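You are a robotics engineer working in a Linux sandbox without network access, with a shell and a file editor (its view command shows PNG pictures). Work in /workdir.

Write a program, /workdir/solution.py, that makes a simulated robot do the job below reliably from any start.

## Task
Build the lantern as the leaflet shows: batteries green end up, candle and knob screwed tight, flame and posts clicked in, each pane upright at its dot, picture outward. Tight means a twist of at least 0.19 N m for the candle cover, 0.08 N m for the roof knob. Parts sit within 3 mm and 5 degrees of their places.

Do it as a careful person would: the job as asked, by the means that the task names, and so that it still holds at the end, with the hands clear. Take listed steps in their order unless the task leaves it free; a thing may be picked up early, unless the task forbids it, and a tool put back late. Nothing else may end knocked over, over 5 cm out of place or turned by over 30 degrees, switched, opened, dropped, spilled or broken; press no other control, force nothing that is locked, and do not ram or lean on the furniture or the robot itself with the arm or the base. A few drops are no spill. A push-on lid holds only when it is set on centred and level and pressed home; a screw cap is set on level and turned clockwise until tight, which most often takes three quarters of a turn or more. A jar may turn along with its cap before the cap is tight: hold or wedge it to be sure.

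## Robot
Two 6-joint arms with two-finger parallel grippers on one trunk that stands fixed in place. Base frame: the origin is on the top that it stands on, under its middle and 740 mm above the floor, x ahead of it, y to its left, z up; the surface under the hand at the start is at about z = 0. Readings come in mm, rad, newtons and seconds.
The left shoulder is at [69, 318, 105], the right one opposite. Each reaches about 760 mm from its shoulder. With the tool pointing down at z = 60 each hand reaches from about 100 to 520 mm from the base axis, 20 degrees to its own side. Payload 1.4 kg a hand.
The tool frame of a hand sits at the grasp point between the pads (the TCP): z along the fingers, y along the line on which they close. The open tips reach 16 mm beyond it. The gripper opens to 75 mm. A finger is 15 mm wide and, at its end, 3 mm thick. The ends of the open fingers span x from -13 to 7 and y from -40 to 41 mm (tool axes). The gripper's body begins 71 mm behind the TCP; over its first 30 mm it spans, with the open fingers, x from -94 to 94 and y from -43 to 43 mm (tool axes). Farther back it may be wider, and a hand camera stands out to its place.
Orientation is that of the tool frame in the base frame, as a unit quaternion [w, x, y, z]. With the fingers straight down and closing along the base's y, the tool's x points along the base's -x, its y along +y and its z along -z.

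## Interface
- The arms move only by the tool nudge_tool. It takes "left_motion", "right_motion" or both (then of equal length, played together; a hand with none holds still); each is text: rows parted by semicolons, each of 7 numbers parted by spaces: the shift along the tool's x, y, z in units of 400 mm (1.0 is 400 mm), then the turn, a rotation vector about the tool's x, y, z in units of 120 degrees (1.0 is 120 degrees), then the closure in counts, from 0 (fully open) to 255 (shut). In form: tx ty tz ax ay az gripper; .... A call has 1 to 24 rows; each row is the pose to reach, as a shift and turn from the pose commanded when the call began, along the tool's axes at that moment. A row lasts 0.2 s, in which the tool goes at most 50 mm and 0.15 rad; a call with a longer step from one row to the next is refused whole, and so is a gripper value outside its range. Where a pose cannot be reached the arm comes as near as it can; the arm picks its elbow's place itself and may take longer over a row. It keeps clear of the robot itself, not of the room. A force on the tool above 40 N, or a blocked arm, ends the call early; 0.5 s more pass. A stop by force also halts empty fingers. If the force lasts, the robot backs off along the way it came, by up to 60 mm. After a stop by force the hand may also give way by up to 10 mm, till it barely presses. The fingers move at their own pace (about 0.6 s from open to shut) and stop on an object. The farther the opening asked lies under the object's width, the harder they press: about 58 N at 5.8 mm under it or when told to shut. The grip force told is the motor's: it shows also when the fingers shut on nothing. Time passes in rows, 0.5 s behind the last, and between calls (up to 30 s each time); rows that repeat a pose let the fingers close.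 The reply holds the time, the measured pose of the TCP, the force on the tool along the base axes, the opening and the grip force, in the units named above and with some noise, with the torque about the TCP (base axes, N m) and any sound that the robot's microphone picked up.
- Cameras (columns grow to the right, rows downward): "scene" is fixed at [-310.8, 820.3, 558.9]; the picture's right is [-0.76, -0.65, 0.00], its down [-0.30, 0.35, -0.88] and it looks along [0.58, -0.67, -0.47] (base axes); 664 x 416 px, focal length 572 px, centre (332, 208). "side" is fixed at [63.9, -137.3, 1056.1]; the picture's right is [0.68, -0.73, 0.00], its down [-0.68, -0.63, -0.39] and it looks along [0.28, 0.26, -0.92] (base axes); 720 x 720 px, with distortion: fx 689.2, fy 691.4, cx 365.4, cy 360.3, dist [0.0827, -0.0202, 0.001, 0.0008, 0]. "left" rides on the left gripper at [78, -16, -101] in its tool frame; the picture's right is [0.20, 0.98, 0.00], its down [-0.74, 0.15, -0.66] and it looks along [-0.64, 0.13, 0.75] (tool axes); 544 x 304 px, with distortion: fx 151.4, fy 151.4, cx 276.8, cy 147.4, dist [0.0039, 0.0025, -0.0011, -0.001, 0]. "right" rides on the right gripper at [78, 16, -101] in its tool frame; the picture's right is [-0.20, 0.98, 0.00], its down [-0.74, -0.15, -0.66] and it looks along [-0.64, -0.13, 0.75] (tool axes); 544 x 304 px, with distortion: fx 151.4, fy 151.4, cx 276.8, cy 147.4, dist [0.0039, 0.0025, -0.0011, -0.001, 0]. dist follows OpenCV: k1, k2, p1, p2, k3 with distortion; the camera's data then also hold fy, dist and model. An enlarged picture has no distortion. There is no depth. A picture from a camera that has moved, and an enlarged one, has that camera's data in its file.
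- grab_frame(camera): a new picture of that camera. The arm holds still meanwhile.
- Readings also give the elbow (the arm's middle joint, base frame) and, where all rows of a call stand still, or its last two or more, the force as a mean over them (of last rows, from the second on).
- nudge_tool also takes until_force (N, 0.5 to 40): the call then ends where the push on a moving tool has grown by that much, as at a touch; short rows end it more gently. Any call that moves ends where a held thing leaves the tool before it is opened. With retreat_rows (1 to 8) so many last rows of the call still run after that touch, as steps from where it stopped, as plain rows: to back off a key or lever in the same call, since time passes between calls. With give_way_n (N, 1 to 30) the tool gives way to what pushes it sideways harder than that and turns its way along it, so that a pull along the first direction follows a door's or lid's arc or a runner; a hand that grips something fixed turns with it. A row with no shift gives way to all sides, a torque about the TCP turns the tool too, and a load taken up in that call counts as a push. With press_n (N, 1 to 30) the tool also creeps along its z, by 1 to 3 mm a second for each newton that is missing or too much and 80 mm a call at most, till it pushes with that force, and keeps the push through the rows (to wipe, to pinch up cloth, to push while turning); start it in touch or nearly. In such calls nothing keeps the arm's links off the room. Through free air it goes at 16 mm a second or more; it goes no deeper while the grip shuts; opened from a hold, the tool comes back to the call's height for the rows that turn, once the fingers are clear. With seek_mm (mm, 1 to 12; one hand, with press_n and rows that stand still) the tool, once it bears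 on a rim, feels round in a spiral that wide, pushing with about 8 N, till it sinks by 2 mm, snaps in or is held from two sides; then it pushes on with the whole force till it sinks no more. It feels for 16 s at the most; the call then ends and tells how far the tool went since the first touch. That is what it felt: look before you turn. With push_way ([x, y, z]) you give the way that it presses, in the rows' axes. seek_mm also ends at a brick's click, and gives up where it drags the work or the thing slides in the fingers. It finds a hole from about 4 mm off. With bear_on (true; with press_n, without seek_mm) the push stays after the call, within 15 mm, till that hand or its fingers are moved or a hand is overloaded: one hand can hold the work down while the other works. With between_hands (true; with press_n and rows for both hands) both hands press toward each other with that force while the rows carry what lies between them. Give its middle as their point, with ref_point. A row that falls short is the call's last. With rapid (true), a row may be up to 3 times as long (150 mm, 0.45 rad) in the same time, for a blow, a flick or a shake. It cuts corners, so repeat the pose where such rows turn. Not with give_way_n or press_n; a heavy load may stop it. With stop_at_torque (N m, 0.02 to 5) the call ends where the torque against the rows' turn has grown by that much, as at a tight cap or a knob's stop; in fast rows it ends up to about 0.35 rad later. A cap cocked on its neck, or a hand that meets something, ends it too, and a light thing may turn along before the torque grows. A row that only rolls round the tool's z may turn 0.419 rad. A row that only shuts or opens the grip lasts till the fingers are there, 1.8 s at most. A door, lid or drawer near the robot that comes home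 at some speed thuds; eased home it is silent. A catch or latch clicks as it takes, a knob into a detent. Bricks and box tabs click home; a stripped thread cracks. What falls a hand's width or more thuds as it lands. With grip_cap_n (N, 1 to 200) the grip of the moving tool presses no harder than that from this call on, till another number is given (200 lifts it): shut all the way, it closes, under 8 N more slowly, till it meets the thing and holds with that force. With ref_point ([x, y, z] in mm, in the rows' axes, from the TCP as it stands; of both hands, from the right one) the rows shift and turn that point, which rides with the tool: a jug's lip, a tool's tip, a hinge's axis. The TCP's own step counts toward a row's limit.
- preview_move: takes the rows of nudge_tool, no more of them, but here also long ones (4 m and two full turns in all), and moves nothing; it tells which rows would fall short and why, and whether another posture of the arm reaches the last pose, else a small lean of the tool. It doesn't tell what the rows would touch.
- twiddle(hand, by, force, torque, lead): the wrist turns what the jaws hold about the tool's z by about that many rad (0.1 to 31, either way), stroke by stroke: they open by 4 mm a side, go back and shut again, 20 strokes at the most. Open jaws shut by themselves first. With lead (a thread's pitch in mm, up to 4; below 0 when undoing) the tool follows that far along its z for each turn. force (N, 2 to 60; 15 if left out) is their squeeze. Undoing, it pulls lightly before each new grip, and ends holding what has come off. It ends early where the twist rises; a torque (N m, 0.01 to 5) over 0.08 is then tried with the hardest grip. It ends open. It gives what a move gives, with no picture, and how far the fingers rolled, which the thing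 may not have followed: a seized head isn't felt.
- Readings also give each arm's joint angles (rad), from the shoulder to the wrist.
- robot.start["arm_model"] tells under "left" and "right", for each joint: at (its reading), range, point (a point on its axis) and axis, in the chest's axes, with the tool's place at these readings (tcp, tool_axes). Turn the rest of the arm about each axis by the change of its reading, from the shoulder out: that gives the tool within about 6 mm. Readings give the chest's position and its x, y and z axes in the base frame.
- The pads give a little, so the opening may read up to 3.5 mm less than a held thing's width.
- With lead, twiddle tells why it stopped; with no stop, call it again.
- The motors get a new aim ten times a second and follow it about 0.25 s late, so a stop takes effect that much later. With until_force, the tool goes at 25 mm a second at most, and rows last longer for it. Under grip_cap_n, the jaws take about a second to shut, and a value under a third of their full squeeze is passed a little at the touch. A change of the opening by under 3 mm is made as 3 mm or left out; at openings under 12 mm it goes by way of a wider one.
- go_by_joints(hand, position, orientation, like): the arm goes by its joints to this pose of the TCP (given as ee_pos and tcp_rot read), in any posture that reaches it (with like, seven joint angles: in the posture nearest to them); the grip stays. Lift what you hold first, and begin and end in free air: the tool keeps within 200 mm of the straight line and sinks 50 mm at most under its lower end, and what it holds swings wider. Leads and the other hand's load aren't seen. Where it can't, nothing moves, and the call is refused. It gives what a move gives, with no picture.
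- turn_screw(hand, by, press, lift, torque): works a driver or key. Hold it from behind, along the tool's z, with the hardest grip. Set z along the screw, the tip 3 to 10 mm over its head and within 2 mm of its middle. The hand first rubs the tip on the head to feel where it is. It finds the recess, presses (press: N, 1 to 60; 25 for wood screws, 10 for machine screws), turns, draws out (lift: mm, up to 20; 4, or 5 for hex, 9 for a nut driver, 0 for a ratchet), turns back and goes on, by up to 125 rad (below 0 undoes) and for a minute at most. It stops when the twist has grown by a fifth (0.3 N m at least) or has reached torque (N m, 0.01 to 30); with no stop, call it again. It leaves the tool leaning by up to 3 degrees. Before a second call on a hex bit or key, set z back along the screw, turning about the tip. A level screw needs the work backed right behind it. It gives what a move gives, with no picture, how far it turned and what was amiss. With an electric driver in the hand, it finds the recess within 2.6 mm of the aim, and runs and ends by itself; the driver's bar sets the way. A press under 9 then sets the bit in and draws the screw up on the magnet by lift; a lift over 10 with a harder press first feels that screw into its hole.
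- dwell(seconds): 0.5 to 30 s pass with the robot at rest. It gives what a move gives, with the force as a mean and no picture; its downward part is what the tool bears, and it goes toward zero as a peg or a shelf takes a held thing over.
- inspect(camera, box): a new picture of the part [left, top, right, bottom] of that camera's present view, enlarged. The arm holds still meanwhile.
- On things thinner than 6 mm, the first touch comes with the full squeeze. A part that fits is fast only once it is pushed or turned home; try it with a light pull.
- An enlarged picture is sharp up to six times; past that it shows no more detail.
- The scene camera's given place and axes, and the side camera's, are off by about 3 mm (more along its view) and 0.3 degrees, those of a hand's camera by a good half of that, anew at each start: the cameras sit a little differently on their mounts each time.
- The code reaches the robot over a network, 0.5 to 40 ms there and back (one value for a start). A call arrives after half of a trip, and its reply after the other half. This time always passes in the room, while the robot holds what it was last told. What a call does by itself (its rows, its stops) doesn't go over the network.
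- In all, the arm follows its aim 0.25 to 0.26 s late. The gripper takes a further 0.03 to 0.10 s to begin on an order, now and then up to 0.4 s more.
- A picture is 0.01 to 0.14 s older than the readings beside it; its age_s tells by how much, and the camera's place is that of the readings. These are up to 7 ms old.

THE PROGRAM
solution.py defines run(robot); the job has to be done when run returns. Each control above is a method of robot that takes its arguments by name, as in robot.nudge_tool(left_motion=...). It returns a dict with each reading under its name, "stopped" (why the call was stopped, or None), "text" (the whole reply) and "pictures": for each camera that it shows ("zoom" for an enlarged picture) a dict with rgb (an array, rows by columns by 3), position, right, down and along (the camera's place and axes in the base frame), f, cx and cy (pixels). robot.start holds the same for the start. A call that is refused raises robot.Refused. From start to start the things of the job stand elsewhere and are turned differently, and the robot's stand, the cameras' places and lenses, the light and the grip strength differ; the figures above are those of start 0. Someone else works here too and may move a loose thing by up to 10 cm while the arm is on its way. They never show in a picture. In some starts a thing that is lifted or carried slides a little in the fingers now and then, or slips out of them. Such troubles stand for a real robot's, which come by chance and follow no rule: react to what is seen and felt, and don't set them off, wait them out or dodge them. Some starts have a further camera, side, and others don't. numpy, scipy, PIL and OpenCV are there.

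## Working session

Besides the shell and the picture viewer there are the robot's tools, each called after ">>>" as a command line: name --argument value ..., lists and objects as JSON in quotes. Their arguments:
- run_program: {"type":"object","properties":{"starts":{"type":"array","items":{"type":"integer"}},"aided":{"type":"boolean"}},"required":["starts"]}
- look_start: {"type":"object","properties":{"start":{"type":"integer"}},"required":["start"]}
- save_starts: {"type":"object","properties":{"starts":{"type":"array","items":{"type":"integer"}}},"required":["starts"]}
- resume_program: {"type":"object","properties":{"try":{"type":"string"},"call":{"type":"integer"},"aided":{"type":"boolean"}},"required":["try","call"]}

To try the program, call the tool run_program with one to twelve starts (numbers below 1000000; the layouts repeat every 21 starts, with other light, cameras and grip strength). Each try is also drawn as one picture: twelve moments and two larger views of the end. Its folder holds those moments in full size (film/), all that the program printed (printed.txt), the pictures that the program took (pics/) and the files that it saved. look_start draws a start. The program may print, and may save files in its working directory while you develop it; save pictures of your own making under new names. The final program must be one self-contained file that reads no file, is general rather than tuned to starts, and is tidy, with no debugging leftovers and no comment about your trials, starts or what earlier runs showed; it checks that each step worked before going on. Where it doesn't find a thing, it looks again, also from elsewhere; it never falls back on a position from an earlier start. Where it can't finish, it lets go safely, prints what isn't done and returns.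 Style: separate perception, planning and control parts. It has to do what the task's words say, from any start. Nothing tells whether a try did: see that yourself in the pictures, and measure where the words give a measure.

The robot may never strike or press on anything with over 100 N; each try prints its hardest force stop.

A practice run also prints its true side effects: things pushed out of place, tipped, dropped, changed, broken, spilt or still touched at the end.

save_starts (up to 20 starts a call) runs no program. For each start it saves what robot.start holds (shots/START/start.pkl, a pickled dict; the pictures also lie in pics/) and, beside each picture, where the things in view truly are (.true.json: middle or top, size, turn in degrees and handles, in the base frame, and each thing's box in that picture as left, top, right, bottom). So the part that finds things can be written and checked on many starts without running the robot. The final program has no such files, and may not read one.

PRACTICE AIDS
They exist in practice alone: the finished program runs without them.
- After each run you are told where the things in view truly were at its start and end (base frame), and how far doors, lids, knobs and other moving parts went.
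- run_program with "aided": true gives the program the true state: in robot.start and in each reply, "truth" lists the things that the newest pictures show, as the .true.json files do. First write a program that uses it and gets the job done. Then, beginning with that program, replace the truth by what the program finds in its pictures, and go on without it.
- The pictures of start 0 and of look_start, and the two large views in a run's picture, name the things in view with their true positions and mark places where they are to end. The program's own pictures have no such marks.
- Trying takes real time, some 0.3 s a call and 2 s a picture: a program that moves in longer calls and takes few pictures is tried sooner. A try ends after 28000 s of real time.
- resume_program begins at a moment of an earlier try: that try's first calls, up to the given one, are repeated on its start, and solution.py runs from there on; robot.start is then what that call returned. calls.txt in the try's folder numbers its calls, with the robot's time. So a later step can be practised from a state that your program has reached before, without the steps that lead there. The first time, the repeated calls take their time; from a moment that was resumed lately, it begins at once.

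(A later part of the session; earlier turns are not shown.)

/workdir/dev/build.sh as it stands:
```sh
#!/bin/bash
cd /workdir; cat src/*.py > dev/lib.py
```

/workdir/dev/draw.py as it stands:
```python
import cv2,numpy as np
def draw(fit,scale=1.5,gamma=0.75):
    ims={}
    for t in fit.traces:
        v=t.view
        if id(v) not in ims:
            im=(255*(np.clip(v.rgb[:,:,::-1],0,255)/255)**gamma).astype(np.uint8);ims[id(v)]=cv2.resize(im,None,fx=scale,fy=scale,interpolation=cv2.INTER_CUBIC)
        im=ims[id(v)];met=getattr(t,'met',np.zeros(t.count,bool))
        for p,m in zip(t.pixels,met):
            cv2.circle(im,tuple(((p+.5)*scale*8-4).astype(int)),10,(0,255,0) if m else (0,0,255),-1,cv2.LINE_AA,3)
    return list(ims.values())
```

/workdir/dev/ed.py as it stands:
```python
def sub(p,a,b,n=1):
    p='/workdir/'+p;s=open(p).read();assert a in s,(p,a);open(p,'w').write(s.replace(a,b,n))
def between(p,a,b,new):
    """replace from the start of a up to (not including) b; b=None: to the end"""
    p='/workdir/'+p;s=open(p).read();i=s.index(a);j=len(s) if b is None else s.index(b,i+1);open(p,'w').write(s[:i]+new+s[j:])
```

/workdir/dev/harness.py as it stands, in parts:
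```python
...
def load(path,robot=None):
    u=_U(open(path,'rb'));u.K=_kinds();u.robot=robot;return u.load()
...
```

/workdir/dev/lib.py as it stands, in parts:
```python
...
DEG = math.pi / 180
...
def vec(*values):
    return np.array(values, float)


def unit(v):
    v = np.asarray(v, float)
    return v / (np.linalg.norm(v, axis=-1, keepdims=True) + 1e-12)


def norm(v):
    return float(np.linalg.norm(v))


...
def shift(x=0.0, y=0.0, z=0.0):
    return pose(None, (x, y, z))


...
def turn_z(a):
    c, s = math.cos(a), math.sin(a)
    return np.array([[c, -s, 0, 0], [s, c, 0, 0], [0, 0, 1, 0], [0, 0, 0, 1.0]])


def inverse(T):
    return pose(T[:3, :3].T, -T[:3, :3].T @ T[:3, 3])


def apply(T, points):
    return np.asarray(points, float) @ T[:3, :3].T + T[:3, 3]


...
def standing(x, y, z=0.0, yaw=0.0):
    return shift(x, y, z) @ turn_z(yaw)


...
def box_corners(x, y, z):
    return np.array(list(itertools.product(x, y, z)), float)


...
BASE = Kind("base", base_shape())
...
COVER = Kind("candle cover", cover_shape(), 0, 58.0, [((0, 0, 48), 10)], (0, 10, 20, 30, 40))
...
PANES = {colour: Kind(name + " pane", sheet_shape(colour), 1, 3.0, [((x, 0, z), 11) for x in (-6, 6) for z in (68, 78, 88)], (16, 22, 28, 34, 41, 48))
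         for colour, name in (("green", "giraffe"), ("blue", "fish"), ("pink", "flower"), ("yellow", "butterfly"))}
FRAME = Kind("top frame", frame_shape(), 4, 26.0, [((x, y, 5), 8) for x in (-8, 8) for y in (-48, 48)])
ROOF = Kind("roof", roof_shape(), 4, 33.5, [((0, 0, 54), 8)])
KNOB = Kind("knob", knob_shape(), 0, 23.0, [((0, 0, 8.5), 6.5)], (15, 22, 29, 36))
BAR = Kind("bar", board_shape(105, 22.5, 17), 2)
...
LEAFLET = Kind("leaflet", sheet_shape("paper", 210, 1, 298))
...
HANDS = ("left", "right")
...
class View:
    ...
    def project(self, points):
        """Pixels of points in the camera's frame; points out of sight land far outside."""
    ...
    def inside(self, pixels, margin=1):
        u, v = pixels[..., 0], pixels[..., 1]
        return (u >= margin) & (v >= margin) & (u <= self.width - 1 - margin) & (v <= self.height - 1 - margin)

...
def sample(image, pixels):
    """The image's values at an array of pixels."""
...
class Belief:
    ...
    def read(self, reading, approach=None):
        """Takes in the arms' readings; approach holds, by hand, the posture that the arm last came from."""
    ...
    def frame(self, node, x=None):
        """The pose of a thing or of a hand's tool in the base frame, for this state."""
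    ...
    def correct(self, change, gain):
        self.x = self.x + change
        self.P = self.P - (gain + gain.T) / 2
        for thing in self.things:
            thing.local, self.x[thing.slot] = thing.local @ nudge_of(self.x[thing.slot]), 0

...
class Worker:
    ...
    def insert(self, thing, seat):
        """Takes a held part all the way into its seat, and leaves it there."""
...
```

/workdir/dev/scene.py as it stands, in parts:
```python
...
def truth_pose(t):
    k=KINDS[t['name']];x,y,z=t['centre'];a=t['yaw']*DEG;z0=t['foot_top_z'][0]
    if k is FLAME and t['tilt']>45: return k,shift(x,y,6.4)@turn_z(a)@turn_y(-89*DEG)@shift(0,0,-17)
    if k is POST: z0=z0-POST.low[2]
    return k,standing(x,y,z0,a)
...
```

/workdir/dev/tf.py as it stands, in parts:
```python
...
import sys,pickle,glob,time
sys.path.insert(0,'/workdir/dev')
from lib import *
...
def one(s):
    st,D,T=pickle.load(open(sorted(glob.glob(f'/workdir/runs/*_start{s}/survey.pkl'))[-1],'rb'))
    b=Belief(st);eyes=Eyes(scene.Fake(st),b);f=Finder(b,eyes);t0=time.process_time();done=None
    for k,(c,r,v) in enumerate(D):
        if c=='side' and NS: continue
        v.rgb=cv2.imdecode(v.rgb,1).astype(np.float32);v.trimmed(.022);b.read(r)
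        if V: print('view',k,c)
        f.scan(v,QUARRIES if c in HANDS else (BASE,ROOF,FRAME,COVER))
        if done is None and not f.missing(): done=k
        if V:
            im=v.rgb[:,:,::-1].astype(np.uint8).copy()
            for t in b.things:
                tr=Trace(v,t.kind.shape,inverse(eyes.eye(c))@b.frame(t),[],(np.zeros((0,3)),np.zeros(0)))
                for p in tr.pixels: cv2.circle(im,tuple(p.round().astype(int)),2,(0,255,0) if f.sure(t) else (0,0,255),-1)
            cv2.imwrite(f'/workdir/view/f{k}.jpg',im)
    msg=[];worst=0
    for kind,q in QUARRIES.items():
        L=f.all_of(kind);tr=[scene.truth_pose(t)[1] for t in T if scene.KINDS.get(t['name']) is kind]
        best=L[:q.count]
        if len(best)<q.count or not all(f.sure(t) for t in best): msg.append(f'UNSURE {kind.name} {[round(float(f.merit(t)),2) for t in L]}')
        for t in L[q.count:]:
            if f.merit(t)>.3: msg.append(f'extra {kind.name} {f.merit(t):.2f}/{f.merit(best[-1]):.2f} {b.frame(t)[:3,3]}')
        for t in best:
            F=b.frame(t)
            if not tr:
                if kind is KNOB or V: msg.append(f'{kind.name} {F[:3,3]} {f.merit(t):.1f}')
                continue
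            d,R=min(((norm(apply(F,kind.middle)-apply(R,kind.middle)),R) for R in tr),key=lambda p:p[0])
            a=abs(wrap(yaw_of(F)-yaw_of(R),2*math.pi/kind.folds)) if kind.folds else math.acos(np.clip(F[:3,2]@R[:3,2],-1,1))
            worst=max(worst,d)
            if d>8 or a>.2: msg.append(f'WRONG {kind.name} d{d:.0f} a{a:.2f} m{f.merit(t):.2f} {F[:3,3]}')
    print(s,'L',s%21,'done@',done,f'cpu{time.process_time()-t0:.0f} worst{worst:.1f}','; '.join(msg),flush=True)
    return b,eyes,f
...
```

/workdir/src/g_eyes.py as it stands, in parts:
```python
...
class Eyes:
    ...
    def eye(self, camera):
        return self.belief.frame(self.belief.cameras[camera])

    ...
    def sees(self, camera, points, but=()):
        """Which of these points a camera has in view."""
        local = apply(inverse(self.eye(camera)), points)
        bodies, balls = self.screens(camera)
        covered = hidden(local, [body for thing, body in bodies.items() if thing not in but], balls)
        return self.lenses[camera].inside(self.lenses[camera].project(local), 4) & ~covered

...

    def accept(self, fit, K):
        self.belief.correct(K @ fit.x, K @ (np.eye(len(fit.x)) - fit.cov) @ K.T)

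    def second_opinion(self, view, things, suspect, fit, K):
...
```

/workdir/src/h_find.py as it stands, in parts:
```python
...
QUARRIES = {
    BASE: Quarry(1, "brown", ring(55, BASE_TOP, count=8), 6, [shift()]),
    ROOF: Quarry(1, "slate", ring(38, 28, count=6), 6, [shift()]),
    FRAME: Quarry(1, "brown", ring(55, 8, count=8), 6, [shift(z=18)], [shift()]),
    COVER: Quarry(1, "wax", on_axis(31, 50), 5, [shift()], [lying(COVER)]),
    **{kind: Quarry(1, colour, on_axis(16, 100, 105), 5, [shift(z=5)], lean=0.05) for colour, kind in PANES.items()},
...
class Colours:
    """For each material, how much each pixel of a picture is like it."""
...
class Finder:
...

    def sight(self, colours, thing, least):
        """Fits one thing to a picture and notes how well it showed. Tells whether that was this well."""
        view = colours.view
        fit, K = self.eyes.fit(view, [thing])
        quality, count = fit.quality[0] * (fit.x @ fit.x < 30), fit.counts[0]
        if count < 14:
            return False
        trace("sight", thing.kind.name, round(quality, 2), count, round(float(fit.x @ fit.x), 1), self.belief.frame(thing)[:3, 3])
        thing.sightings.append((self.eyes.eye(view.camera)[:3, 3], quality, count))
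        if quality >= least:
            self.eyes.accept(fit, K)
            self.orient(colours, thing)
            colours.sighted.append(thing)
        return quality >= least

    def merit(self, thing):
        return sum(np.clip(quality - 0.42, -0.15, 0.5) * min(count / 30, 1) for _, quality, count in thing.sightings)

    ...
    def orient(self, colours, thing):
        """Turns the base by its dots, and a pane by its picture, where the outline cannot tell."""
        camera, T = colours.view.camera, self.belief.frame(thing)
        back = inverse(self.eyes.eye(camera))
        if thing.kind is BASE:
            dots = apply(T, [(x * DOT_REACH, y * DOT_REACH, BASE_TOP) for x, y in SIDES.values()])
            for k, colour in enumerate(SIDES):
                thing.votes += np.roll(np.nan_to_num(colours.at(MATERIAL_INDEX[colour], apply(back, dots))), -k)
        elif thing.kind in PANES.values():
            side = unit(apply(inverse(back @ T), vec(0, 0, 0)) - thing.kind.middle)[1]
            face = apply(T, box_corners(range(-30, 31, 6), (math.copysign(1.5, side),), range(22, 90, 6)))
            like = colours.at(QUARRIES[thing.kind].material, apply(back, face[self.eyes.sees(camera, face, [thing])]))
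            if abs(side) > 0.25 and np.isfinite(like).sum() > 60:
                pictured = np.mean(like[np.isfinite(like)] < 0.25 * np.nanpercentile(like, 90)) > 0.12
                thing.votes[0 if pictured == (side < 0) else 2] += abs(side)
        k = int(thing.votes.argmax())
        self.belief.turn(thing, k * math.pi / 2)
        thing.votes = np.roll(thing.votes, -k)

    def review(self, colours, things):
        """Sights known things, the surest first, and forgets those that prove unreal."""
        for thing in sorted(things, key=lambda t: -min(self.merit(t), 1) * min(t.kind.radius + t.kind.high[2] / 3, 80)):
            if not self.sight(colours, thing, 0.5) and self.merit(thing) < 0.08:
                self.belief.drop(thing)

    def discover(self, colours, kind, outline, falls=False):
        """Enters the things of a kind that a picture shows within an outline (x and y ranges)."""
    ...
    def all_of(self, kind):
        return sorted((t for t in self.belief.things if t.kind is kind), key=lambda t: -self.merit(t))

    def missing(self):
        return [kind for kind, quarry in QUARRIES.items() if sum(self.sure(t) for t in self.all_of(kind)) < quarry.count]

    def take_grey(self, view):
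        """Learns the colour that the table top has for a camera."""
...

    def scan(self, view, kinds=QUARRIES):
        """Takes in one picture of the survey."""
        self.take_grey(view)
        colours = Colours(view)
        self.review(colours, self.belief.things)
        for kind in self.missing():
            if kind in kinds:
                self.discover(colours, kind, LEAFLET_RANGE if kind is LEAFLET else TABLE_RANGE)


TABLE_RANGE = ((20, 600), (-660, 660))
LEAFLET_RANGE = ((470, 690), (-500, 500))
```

View /workdir/view/m.jpg

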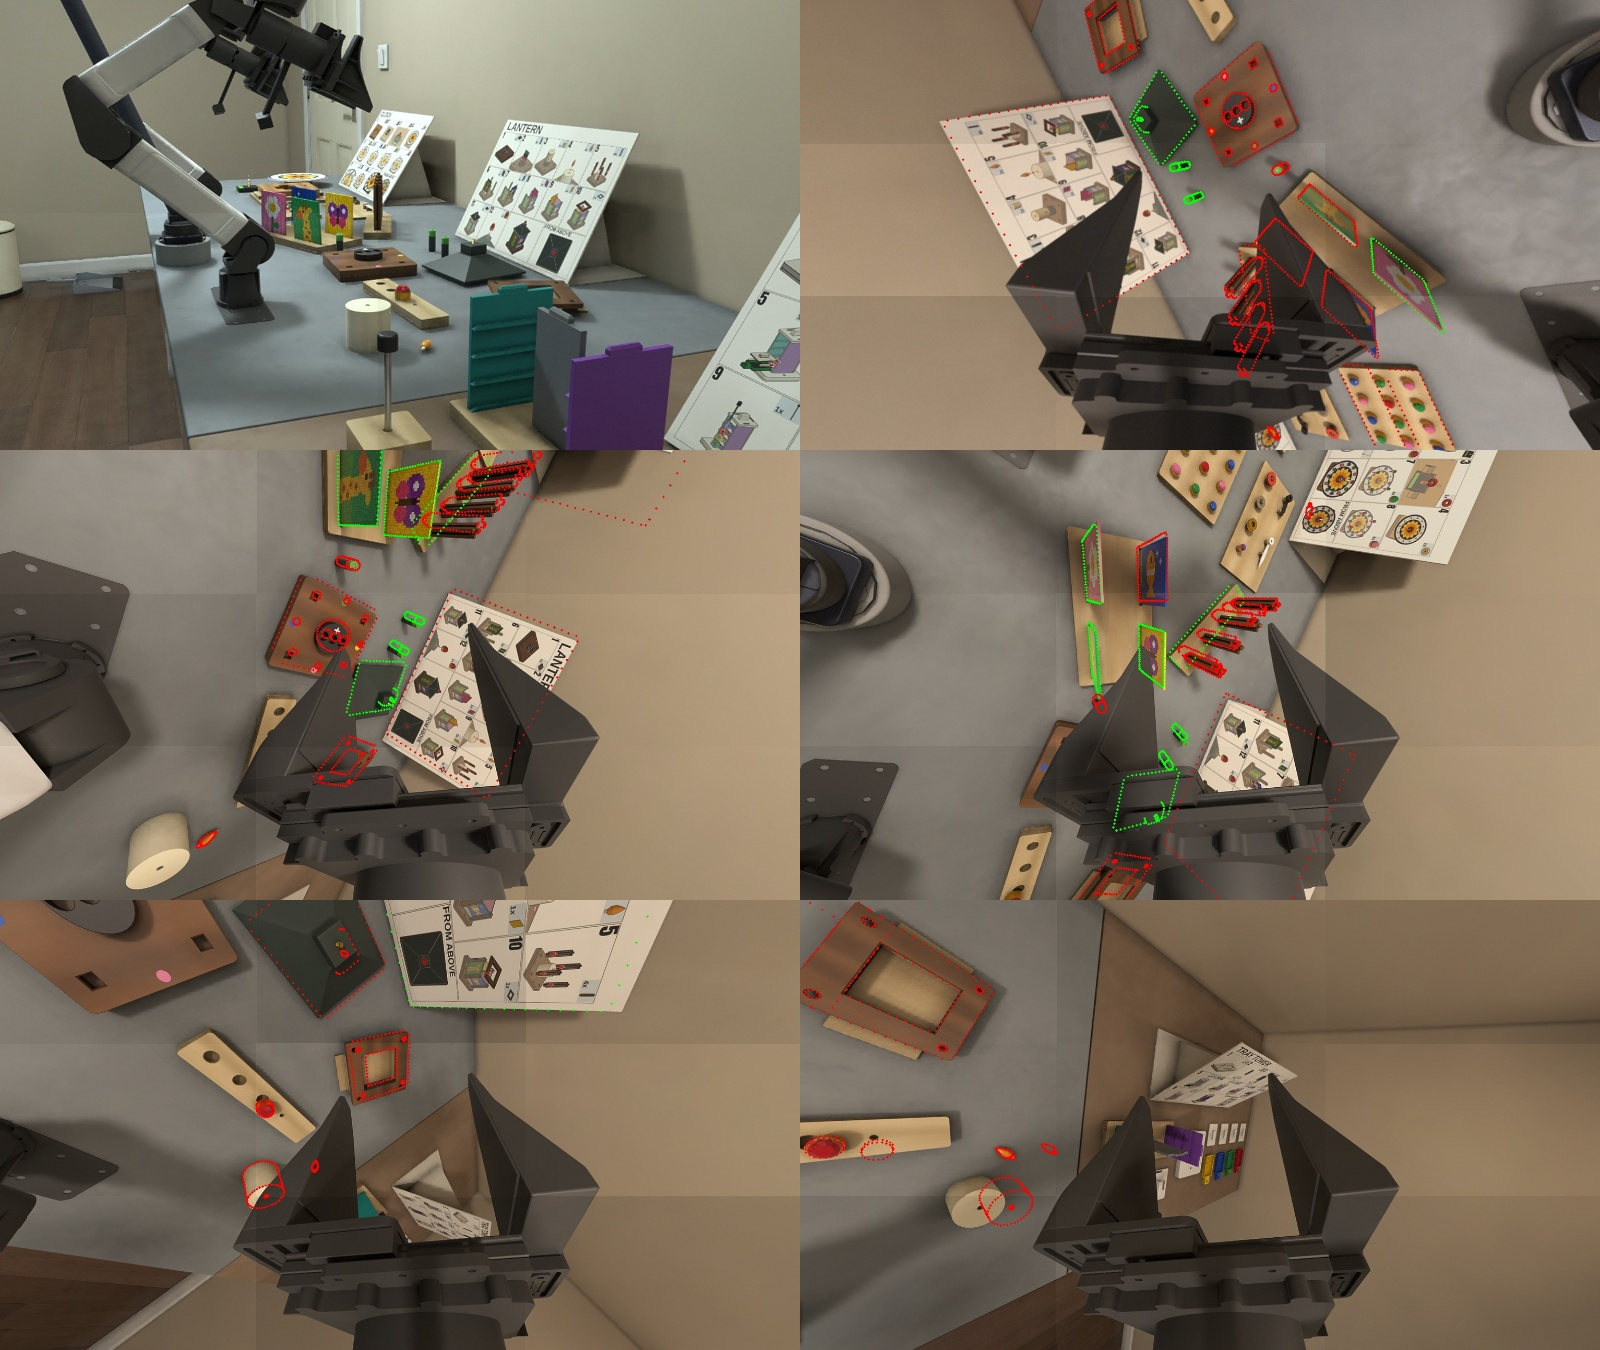

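```bash
cd /workdir && cat > /tmp/e1.py <<'E'
import sys;sys.path.insert(0,'/workdir/dev')
from ed import *
sub('src/g_eyes.py','''    def accept(self, fit, K):
        self.belief.correct(K @ fit.x, K @ (np.eye(len(fit.x)) - fit.cov) @ K.T)
''','''    def accept(self, fit, K, only=None):
        """Takes a fit into the belief; or only what it tells of one thing."""
        change, gain = K @ fit.x, K @ (np.eye(len(fit.x)) - fit.cov) @ K.T
        if only:
            others = np.ones(len(change), bool)
            others[only.slot] = False
            change[others], gain[np.ix_(others, others)] = 0, 0
        self.belief.correct(change, gain)
''')
between('src/h_find.py','    def sight(self','    def merit(self','''    def note(self, colours, thing, quality, count):
        thing.sightings.append((self.eyes.eye(colours.view.camera)[:3, 3], quality, count))
        trace("sight", thing.kind.name, round(quality, 2), count, self.belief.frame(thing)[:3, 3])
        if quality >= 0.5:
            self.orient(colours, thing)
            colours.sighted.append(thing)

    def sight(self, colours, thing, least):
        """Fits one thing to a picture and notes how well it showed. Tells whether that was this well."""
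        fit, K = self.eyes.fit(colours.view, [thing])
        quality, count = fit.quality[0] * (fit.x @ fit.x < 30), fit.counts[0]
        if count < 14 or quality < least and not thing.sightings:
            return False
        if quality >= least:
            beyond_doubt = thing.kind in LANDMARKS and quality > 0.72 and count > 60 and fit.x @ fit.x < 16
            self.eyes.accept(fit, K, None if beyond_doubt else thing)
        self.note(colours, thing, quality, count)
        return quality >= least

    def take_bearings(self, colours):
        """Corrects the camera's pose by the known landmarks that agree with each other; gives these."""
        things = [t for t in self.belief.things if t.kind in LANDMARKS and self.merit(t) > 0.2]
        things = [t for t in things if self.eyes.sees(colours.view.camera, apply(self.belief.frame(t), t.kind.points), [t]).mean() > 0.2]
        while things:
            fit, K = self.eyes.fit(colours.view, things)
            quality = np.where(np.array(fit.counts) < 14, 0, fit.quality)
            trace("bearings", "", [t.kind.name for t in things], quality * 100, fit.counts, round(float(fit.x @ fit.x), 1))
            if quality.min() > 0.55 and np.dot(quality - 0.45, fit.counts) > 18 and fit.x @ fit.x < 20 + 6 * len(things):
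                self.eyes.accept(fit, K)
                for thing, *sighting in zip(things, quality, fit.counts):
                    self.note(colours, thing, *sighting)
                break
            del things[quality.argmin()]
        return things

''')
between('src/h_find.py','    def scan(self',None,'''    def scan(self, view, kinds=QUARRIES):
        """Takes in one picture of the survey."""
        self.take_grey(view)
        colours = Colours(view)
        done = self.take_bearings(colours)
        for group in (LANDMARKS, [kind for kind in QUARRIES if kind not in LANDMARKS]):
            self.review(colours, [t for t in self.belief.things if t.kind in group and t not in done])
            for kind in group:
                if kind in kinds and (kind in self.missing() or kind is BAR):
                    self.discover(colours, kind, LEAFLET_RANGE if kind is LEAFLET else TABLE_RANGE)


LANDMARKS = (BASE, ROOF, FRAME, COVER, *PANES.values())
TABLE_RANGE = ((20, 600), (-660, 660))
LEAFLET_RANGE = ((470, 690), (-500, 500))
''')
between('src/h_find.py','        elif thing.kind in PANES.values():','        k = int(thing.votes','''        elif thing.kind in PANES.values():
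            side = unit(apply(inverse(back @ T), vec(0, 0, 0)) - thing.kind.middle)[1]
            face = apply(T, box_corners(range(-30, 31, 5), (math.copysign(1.5, side),), range(24, 90, 5)))
            pixels = colours.view.project(apply(back, face[self.eyes.sees(camera, face, [thing])]))
            hues = sample(colours.tones, pixels[colours.view.inside(pixels)])[:, 1:]
            if not thing.votes.any():
                thing.votes[0 if T[:2, 1] @ T[:2, 3] > 0 else 2] = 1.2
            if abs(side) > 0.3 and len(hues) > 120 and thing.sightings[-1][1] > 0.7:
                variety = np.mean(np.linalg.norm(hues - np.median(hues, axis=0), axis=1) > 0.3)
                trace("face", thing.kind.name, round(side, 2), round(variety, 2), T[:2, 1] @ T[:2, 3] > 0)
                thing.votes[0 if (variety > 0.1) == (side < 0) else 2] += abs(side)
''')
s=open('/workdir/dev/tf.py').read()
s=s.replace('''    for k,(c,r,v) in enumerate(D):
        if c=='side' and NS: continue''','''    D=sorted(enumerate(D),key=lambda d:d[1][0] not in HANDS)
    for k,(c,r,v) in D:
        if c=='side' and NS: continue''').replace("f.scan(v,QUARRIES if c in HANDS else (BASE,ROOF,FRAME,COVER))","f.scan(v,QUARRIES if c in HANDS else ())")
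s=s.replace('''    msg=[];worst=0
''','''    msg=[];worst=0
    pairs=[(b.frame(f.all_of(k)[0])[:2,3],scene.truth_pose(t)[1][:2,3]) for t in T for k in(BASE,ROOF,FRAME,COVER) if scene.KINDS.get(t['name']) is k and f.all_of(k)]
    A,B=np.array(pairs).transpose(1,0,2);a_,b_=A-A.mean(0),B-B.mean(0);ang=math.atan2((a_[:,0]*b_[:,1]-a_[:,1]*b_[:,0]).sum(),(a_*b_).sum())
    AL=shift(*B.mean(0))@turn_z(ang)@shift(*-A.mean(0));msg.append(f'off{norm(A.mean(0)-B.mean(0)):.0f}')
''').replace("F=b.frame(t)\n            if not tr:","F=AL@b.frame(t)\n            if not tr:").replace("if kind is KNOB or V:","if V:").replace("if f.merit(t)>.3: msg","if f.merit(t)>.3 and kind is not BAR: msg")
open('/workdir/dev/tf.py','w').write(s)
E
python3 /tmp/e1.py; bash dev/build.sh; OMP_NUM_THREADS=1 timeout 570 python3 dev/tf.py -n 2>&1 | cut -c1-330
```

```text
105 L 0 done@ None cpu15 worst5.6 off9; WRONG giraffe pane d4 a3.14 m1.18 [172. 379.   6.]; WRONG flower pane d3 a3.14 m1.12 [231. 485.   5.]; UNSURE battery [1.79, 1.59, 0.32]
1 L 1 done@ None cpu18 worst15.2 off4; UNSURE giraffe pane [0.64]; WRONG giraffe pane d15 a0.11 m0.64 [297. 364.   5.]; UNSURE fish pane []; UNSURE battery [2.21]
108 L 3 done@ None cpu15 worst19.8 off9; UNSURE giraffe pane [0.25]; WRONG giraffe pane d14 a0.33 m0.25 [270. 355.   5.]; WRONG post d20 a0.14 m1.00 [499. 471.  19.]; WRONG post d9 a0.01 m0.93 [509. 541.  19.]; WRONG post d18 a0.12 m0.82 [477. 472.  16.]
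107 L 2 done@ None cpu18 worst32.6 off8; UNSURE giraffe pane [0.66]; WRONG giraffe pane d17 a0.14 m0.66 [295. 375.   5.]; UNSURE fish pane [0.51]; WRONG fish pane d33 a0.00 m0.51 [379. 442.   4.]; WRONG post d27 a0.08 m0.97 [451. 299.  18.]
110 L 5 done@ None cpu14 worst26.1 off5; WRONG giraffe pane d13 a0.03 m1.46 [287. 385.   6.]; UNSURE fish pane [0.26]; WRONG fish pane d26 a0.01 m0.26 [361. 532.   6.]; WRONG post d8 a0.03 m1.73 [515. 521.  19.]; WRONG post d16 a0.03 m1.26 [512. 457.  19.]; UNSURE battery [1.75, 0.32, 0.24]; WRONG battery d10 a0.00 m0.32 [123.  
109 L 4 done@ None cpu23 worst14.5 off3; UNSURE fish pane [0.4]; WRONG post d15 a0.59 m1.16 [481. 188.  21.]; WRONG post d12 a0.35 m0.57 [515. 302.  19.]; UNSURE leaflet [0.47]
111 L 6 done@ 0 cpu16 worst6.4 off3; extra post 0.52/0.83 [461. 386.  21.]; WRONG post d2 a0.71 m0.83 [472. 455.  18.]
112 L 7 done@ None cpu15 worst41.6 off9; UNSURE fish pane [0.52, 0.21]; WRONG fish pane d42 a0.04 m0.52 [408. 532.   7.]; UNSURE knob []
113 L 8 done@ None cpu23 worst15.6 off7; UNSURE post [1.91, 1.81, 1.19, 0.13]; WRONG post d6 a0.36 m1.81 [526.  77.  14.]; WRONG post d16 a0.34 m0.13 [524. 127.  19.]; extra leaflet 0.57/0.61 [ 581. -260.    1.]
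114 L 9 done@ None cpu22 worst8.4 off6; UNSURE fish pane [0.59]; WRONG fish pane d8 a0.00 m0.59 [379. 162.   9.]; WRONG flame d8 a0.02 m0.78 [ 386. -543.    6.]
115 L 10 done@ 11 cpu16 worst9.9 off1; WRONG post d10 a0.05 m1.39 [444. 199.  18.]; WRONG post d4 a0.61 m0.99 [447. 240.  20.]; extra battery 1.85/1.86 [ 150. -327.   -0.]
116 L 11 done@ None cpu16 worst13.1 off4; UNSURE giraffe pane [0.24]; WRONG giraffe pane d13 a0.19 m0.24 [280. 362.   5.]; UNSURE fish pane [0.2]; WRONG fish pane d10 a0.00 m0.20 [305. 504.   5.]; WRONG post d5 a0.25 m0.98 [475. 271.  19.]; UNSURE knob [0.34]; UNSURE leaflet [0.54, 0.48]; extra leaflet 0.48/0.54 [572.  98.  -0.]
117 L 12 done@ 0 cpu17 worst14.2 off10; WRONG flower pane d9 a0.00 m1.27 [189. 419.   7.]; extra post 0.35/0.78 [416. 408.  20.]; WRONG post d14 a0.04 m1.05 [418. 520.  17.]
118 L 13 done@ None cpu17 worst13.4 off3; UNSURE giraffe pane [0.26, 0.2]; WRONG giraffe pane d12 a0.33 m0.26 [268. 391.   5.]; UNSURE fish pane []; WRONG flower pane d11 a0.01 m1.90 [207. 512.   5.]; WRONG butterfly pane d11 a0.01 m2.33 [334. 438.   3.]; extra post 0.61/0.98 [446. 427.  18.]; WRONG post d9 a0.02 m0.98 [438. 440
119 L 14 done@ None cpu16 worst13.3 off12; UNSURE fish pane [0.49]; WRONG flower pane d9 a0.01 m1.25 [184. 475.   1.]; UNSURE post [1.64, 1.39, 1.22, 0.5]; WRONG post d13 a0.01 m1.64 [384. 367.  17.]; UNSURE battery [1.19, 0.57, 0.12]; WRONG battery d11 a0.00 m0.12 [459. 313.  -0.]
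120 L 15 done@ None cpu19 worst4.6 off7; UNSURE fish pane [0.34]
121 L 16 done@ None cpu18 worst14.2 off6; UNSURE giraffe pane [0.43]; WRONG giraffe pane d11 a0.02 m0.43 [230. 410.   3.]; WRONG flower pane d10 a0.01 m0.70 [278. 520.  10.]; extra post 0.39/0.81 [495. 545.  20.]; WRONG post d14 a0.01 m1.64 [507. 447.  17.]; WRONG post d12 a0.01 m0.81 [511. 507.  19.]; UNSURE battery [1.66, 1.56
122 L 17 done@ 10 cpu23 worst7.6 off3; WRONG post d8 a0.64 m1.25 [468. 226.  18.]; extra flame 0.31/1.78 [582. 529.   6.]
123 L 18 done@ None cpu17 worst13.6 off5; extra post 0.86/0.89 [512. 408.  19.]; extra post 0.60/0.89 [516. 461.  19.]; extra post 0.40/0.89 [520. 428.  18.]; WRONG post d6 a0.77 m1.01 [506. 357.  18.]; WRONG post d3 a0.60 m0.91 [501. 298.  19.]; WRONG post d14 a0.04 m0.89 [509. 363.  18.]; UNSURE knob [0.32]
124 L 19 done@ None cpu16 worst12.9 off8; UNSURE fish pane [0.72]; WRONG fish pane d13 a0.01 m0.72 [324. 360.   5.]
125 L 20 done@ None cpu16 worst19.1 off7; UNSURE fish pane [0.24]; WRONG fish pane d19 a0.07 m0.24 [258. 491.   5.]; WRONG butterfly pane d9 a0.01 m1.84 [304. 373.   3.]; WRONG post d10 a0.02 m2.03 [439. 471.  16.]; WRONG post d15 a0.02 m0.83 [450. 419.  15.]; UNSURE knob []
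```

```bash
cd /workdir/dev && python3 - <<'E'
import sys,pickle,glob,re,os
from lib import *
import scene
np.set_printoptions(precision=1,suppress=True,linewidth=200)
for s in [105,1]+list(range(107,126)):
    st,D,T=pickle.load(open(sorted(glob.glob(f'/workdir/runs/*_start{s}/survey.pkl'))[-1],'rb'))
    P={t['name']:t for t in T if 'pane' in t['name']}
    ps=[P[k.name] for k in PANES.values()];c=np.mean([p['centre'] for p in ps],0);F=standing(c[0],c[1],0,np.mean([p['yaw'] for p in ps])*DEG)
    po=[t for t in T if 'post' in t['name']];C=np.array([t['centre'] for t in po]);c2=C.mean(0);G=standing(c2[0],c2[1],0,po[0]['yaw']*DEG)
    print(s%21,[p['yaw'] for p in ps],apply(inverse(F),[p['centre'] for p in ps])[:,:2].ravel(),'|',[t['yaw'] for t in po],apply(inverse(G),C)[:,:2].ravel(), sorted({t['name'] for t in T}-set(scene.KINDS)))
print(T[0]);print([t for t in T if 'post' in t['name']][0])
E
grep -h -i "rack\|rest\|block" /workdir/runs/02[01]*/log.txt /workdir/runs/0*/printed.txt | head -8 | cut -c1-600
```

```text
0 [-118.0, -118.0, -118.0, -118.0] [ 60.5 -43.4 -60.2  40.8 -60.  -38.4  59.7  41.1] | [-114.0, -114.0, -114.0, -114.0] [-77.8  -1.  -25.8   0.3  25.6   0.2  78.    0.5] []
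1 [-96.0, -96.0, -96.0, -96.0] [ 59.8 -43.  -60.6  40.9 -59.2 -39.4  60.   41.5] | [-82.0, -82.0, -82.0, -82.0] [-78.2   0.4 -25.7   0.1  25.7  -0.1  78.2  -0.4] []
2 [-95.0, -95.0, -95.0, -95.0] [ 60.  -43.4 -59.8  41.4 -59.8 -38.9  59.7  40.9] | [-102.0, -102.0, -102.0, -102.0] [-77.5   0.1 -26.3  -0.2  25.9  -0.4  77.9   0.4] []
3 [-70.0, -70.0, -70.0, -70.0] [ 59.4 -43.7 -59.8  41.2 -60.1 -38.5  60.4  41.1] | [-108.0, -108.0, -108.0, -108.0] [-77.8  -0.  -26.2  -0.1  26.2   0.1  77.8   0. ] []
4 [-80.0, -80.0, -80.0, -80.0] [ 60.2 -42.9 -60.2  40.3 -59.9 -38.9  59.9  41.5] | [-112.0, -112.0, -112.0, -112.0] [-78.3  -0.4 -25.8   0.4  26.2  -0.2  77.9   0.2] []
5 [-94.0, -94.0, -94.0, -94.0] [ 60.2 -43.2 -60.   40.7 -60.5 -38.6  60.3  41.1] | [-100.0, -100.0, -100.0, -100.0] [-78.4  -0.1 -25.6   0.   26.1   0.   77.9   0. ] []
6 [-96.0, -96.0, -96.0, -96.0] [ 59.9 -41.7 -59.5  42.3 -60.2 -37.2  59.7  36.7] | [-87.0, -87.0, -87.0, -87.0] [-77.9   0.1 -25.8   0.3  26.3  -0.4  77.4  -0. ] []
7 [-100.0, -100.0, -100.0, -100.0] [ 59.7 -43.5 -59.8  41.  -60.  -38.3  60.1  40.8] | [-87.0, -87.0, -87.0, -87.0] [-78.1  -0.4 -26.   -0.1  26.    0.1  78.1   0.4] []
8 [-100.0, -100.0, -100.0, -100.0] [ 59.7 -43.3 -59.8  41.2 -59.9 -39.   60.   41. ] | [-111.0, -111.0, -111.0, -111.0] [-78.4  -0.1 -25.9  -0.3  26.3   0.5  78.   -0.1] []
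9 [-93.0, -93.0, -93.0, -93.0] [ 59.6 -43.4 -60.   41.4 -59.8 -38.7  60.2  40.7] | [-96.0, -96.0, -96.0, -96.0] [-78.    0.4 -25.6  -0.2  25.6   0.2  78.   -0.4] []
10 [-96.0, -96.0, -96.0, -96.0] [ 59.8 -43.2 -59.6  40.7 -60.3 -38.8  60.   41.2] | [-102.0, -102.0, -102.0, -102.0] [-78.1  -0.5 -26.1   0.3  26.    0.2  78.2   0. ] []
11 [-71.0, -71.0, -71.0, -71.0] [ 59.7 -43.8 -59.9  41.8 -60.1 -38.5  60.2  40.6] | [-86.0, -86.0, -86.0, -86.0] [-77.4   0.7 -26.3   0.1  25.8  -0.5  77.9  -0.2] []
12 [-88.0, -88.0, -88.0, -88.0] [ 60.  -43.9 -60.1  41.4 -59.9 -38.7  60.   41.2] | [-89.0, -89.0, -89.0, -89.0] [-78.    0.4 -26.    0.5  26.   -0.5  78.   -0.4] []
13 [-64.0, -64.0, -64.0, -64.0] [ 59.9 -41.4 -59.4  35.6 -60.5 -37.3  60.   43.1] | [-85.0, -85.0, -85.0, -85.0] [-78.3   0.3 -26.1  -0.2  26.1   0.2  78.3  -0.3] []
14 [-84.0, -84.0, -84.0, -84.0] [ 59.8 -43.2 -60.1  40.8 -59.4 -38.8  59.6  41.2] | [-85.0, -85.0, -85.0, -85.0] [-77.5   0.  -26.3   0.5  25.8  -0.   78.   -0.6] []
15 [-88.0, -88.0, -88.0, -88.0] [ 60.  -42.6 -60.1  40.6 -59.9 -39.4  60.   41.4] | [-103.0, -103.0, -103.0, -103.0] [-77.8  -0.8 -25.7  -0.   25.5   0.5  77.9   0.3] []
16 [-110.0, -110.0, -110.0, -110.0] [ 60.7 -43.1 -60.3  40.6 -60.  -39.1  59.6  41.6] | [-98.0, -98.0, -98.0, -98.0] [-78.3   0.1 -25.8   0.4  25.8  -0.4  78.3  -0.1] []
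17 [-66.0, -66.0, -66.0, -66.0] [ 60.4 -43.3 -59.8  40.9 -60.3 -38.8  59.7  41.3] | [-111.0, -111.0, -111.0, -111.0] [-78.2  -0.8 -26.   -0.1  26.2   0.7  77.9   0.2] []
18 [-67.0, -67.0, -67.0, -67.0] [ 60.  -42.9 -59.9  40.6 -59.9 -38.7  59.7  40.9] | [-90.0, -90.0, -90.0, -90.0] [-78.   -0.5 -26.   -0.5  26.    0.5  78.    0.5] []
19 [-90.0, -90.0, -90.0, -90.0] [ 60. -43. -60.  41. -60. -39.  60.  41.] | [-72.0, -72.0, -72.0, -72.0] [-78.3   0.2 -25.8  -0.   25.8   0.   78.3  -0.2] []
20 [-65.0, -65.0, -65.0, -65.0] [ 60.3 -43.3 -60.5  40.6 -60.1 -39.   60.3  41.7] | [-80.0, -80.0, -80.0, -80.0] [-80.3  -0.6 -20.3   0.   24.4   0.3  76.2   0.3] []
{'name': 'lantern base', 'centre': [294.0, 166.0, 19.0], 'size': [140.0, 140.0, 38.0], 'yaw': -93.0, 'tilt': 0, 'foot_top_z': [0.0, 38.0]}
{'name': 'lantern post', 'centre': [437.0, 462.0, 71.0], 'size': [16.0, 16.0, 128.0], 'yaw': -80.0, 'tilt': 0, 'foot_top_z': [7.0, 136.0]}
```

```bash
cd /workdir && for s in 105 112 117 120; do (OMP_NUM_THREADS=1 python3 dev/tf.py -n -v +pane $s 2>&1 | grep face | awk '{s=$4; if($6=="False") s=-s; printf "%s %s %s | ", $2, (s<0?"F":"B") substr(s<0?-s:s,1,4), $5}'; echo) & [ $s = 112 ] && wait; done; wait
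```

```text
butterfly F0.48 0.9 | butterfly F0.31 0.7 | 
flower F0.51 0.0 | giraffe F0.64 0.0 | fish B0.36 0.03 | fish F0.3 0.42 | 
giraffe B0.5 0.0 | flower B0.39 0.0 | flower B0.39 0.0 | butterfly F0.63 0.88 | 
fish F0.43 0.79 | flower F0.3 0.42 | butterfly F0.49 0.86 | 
```

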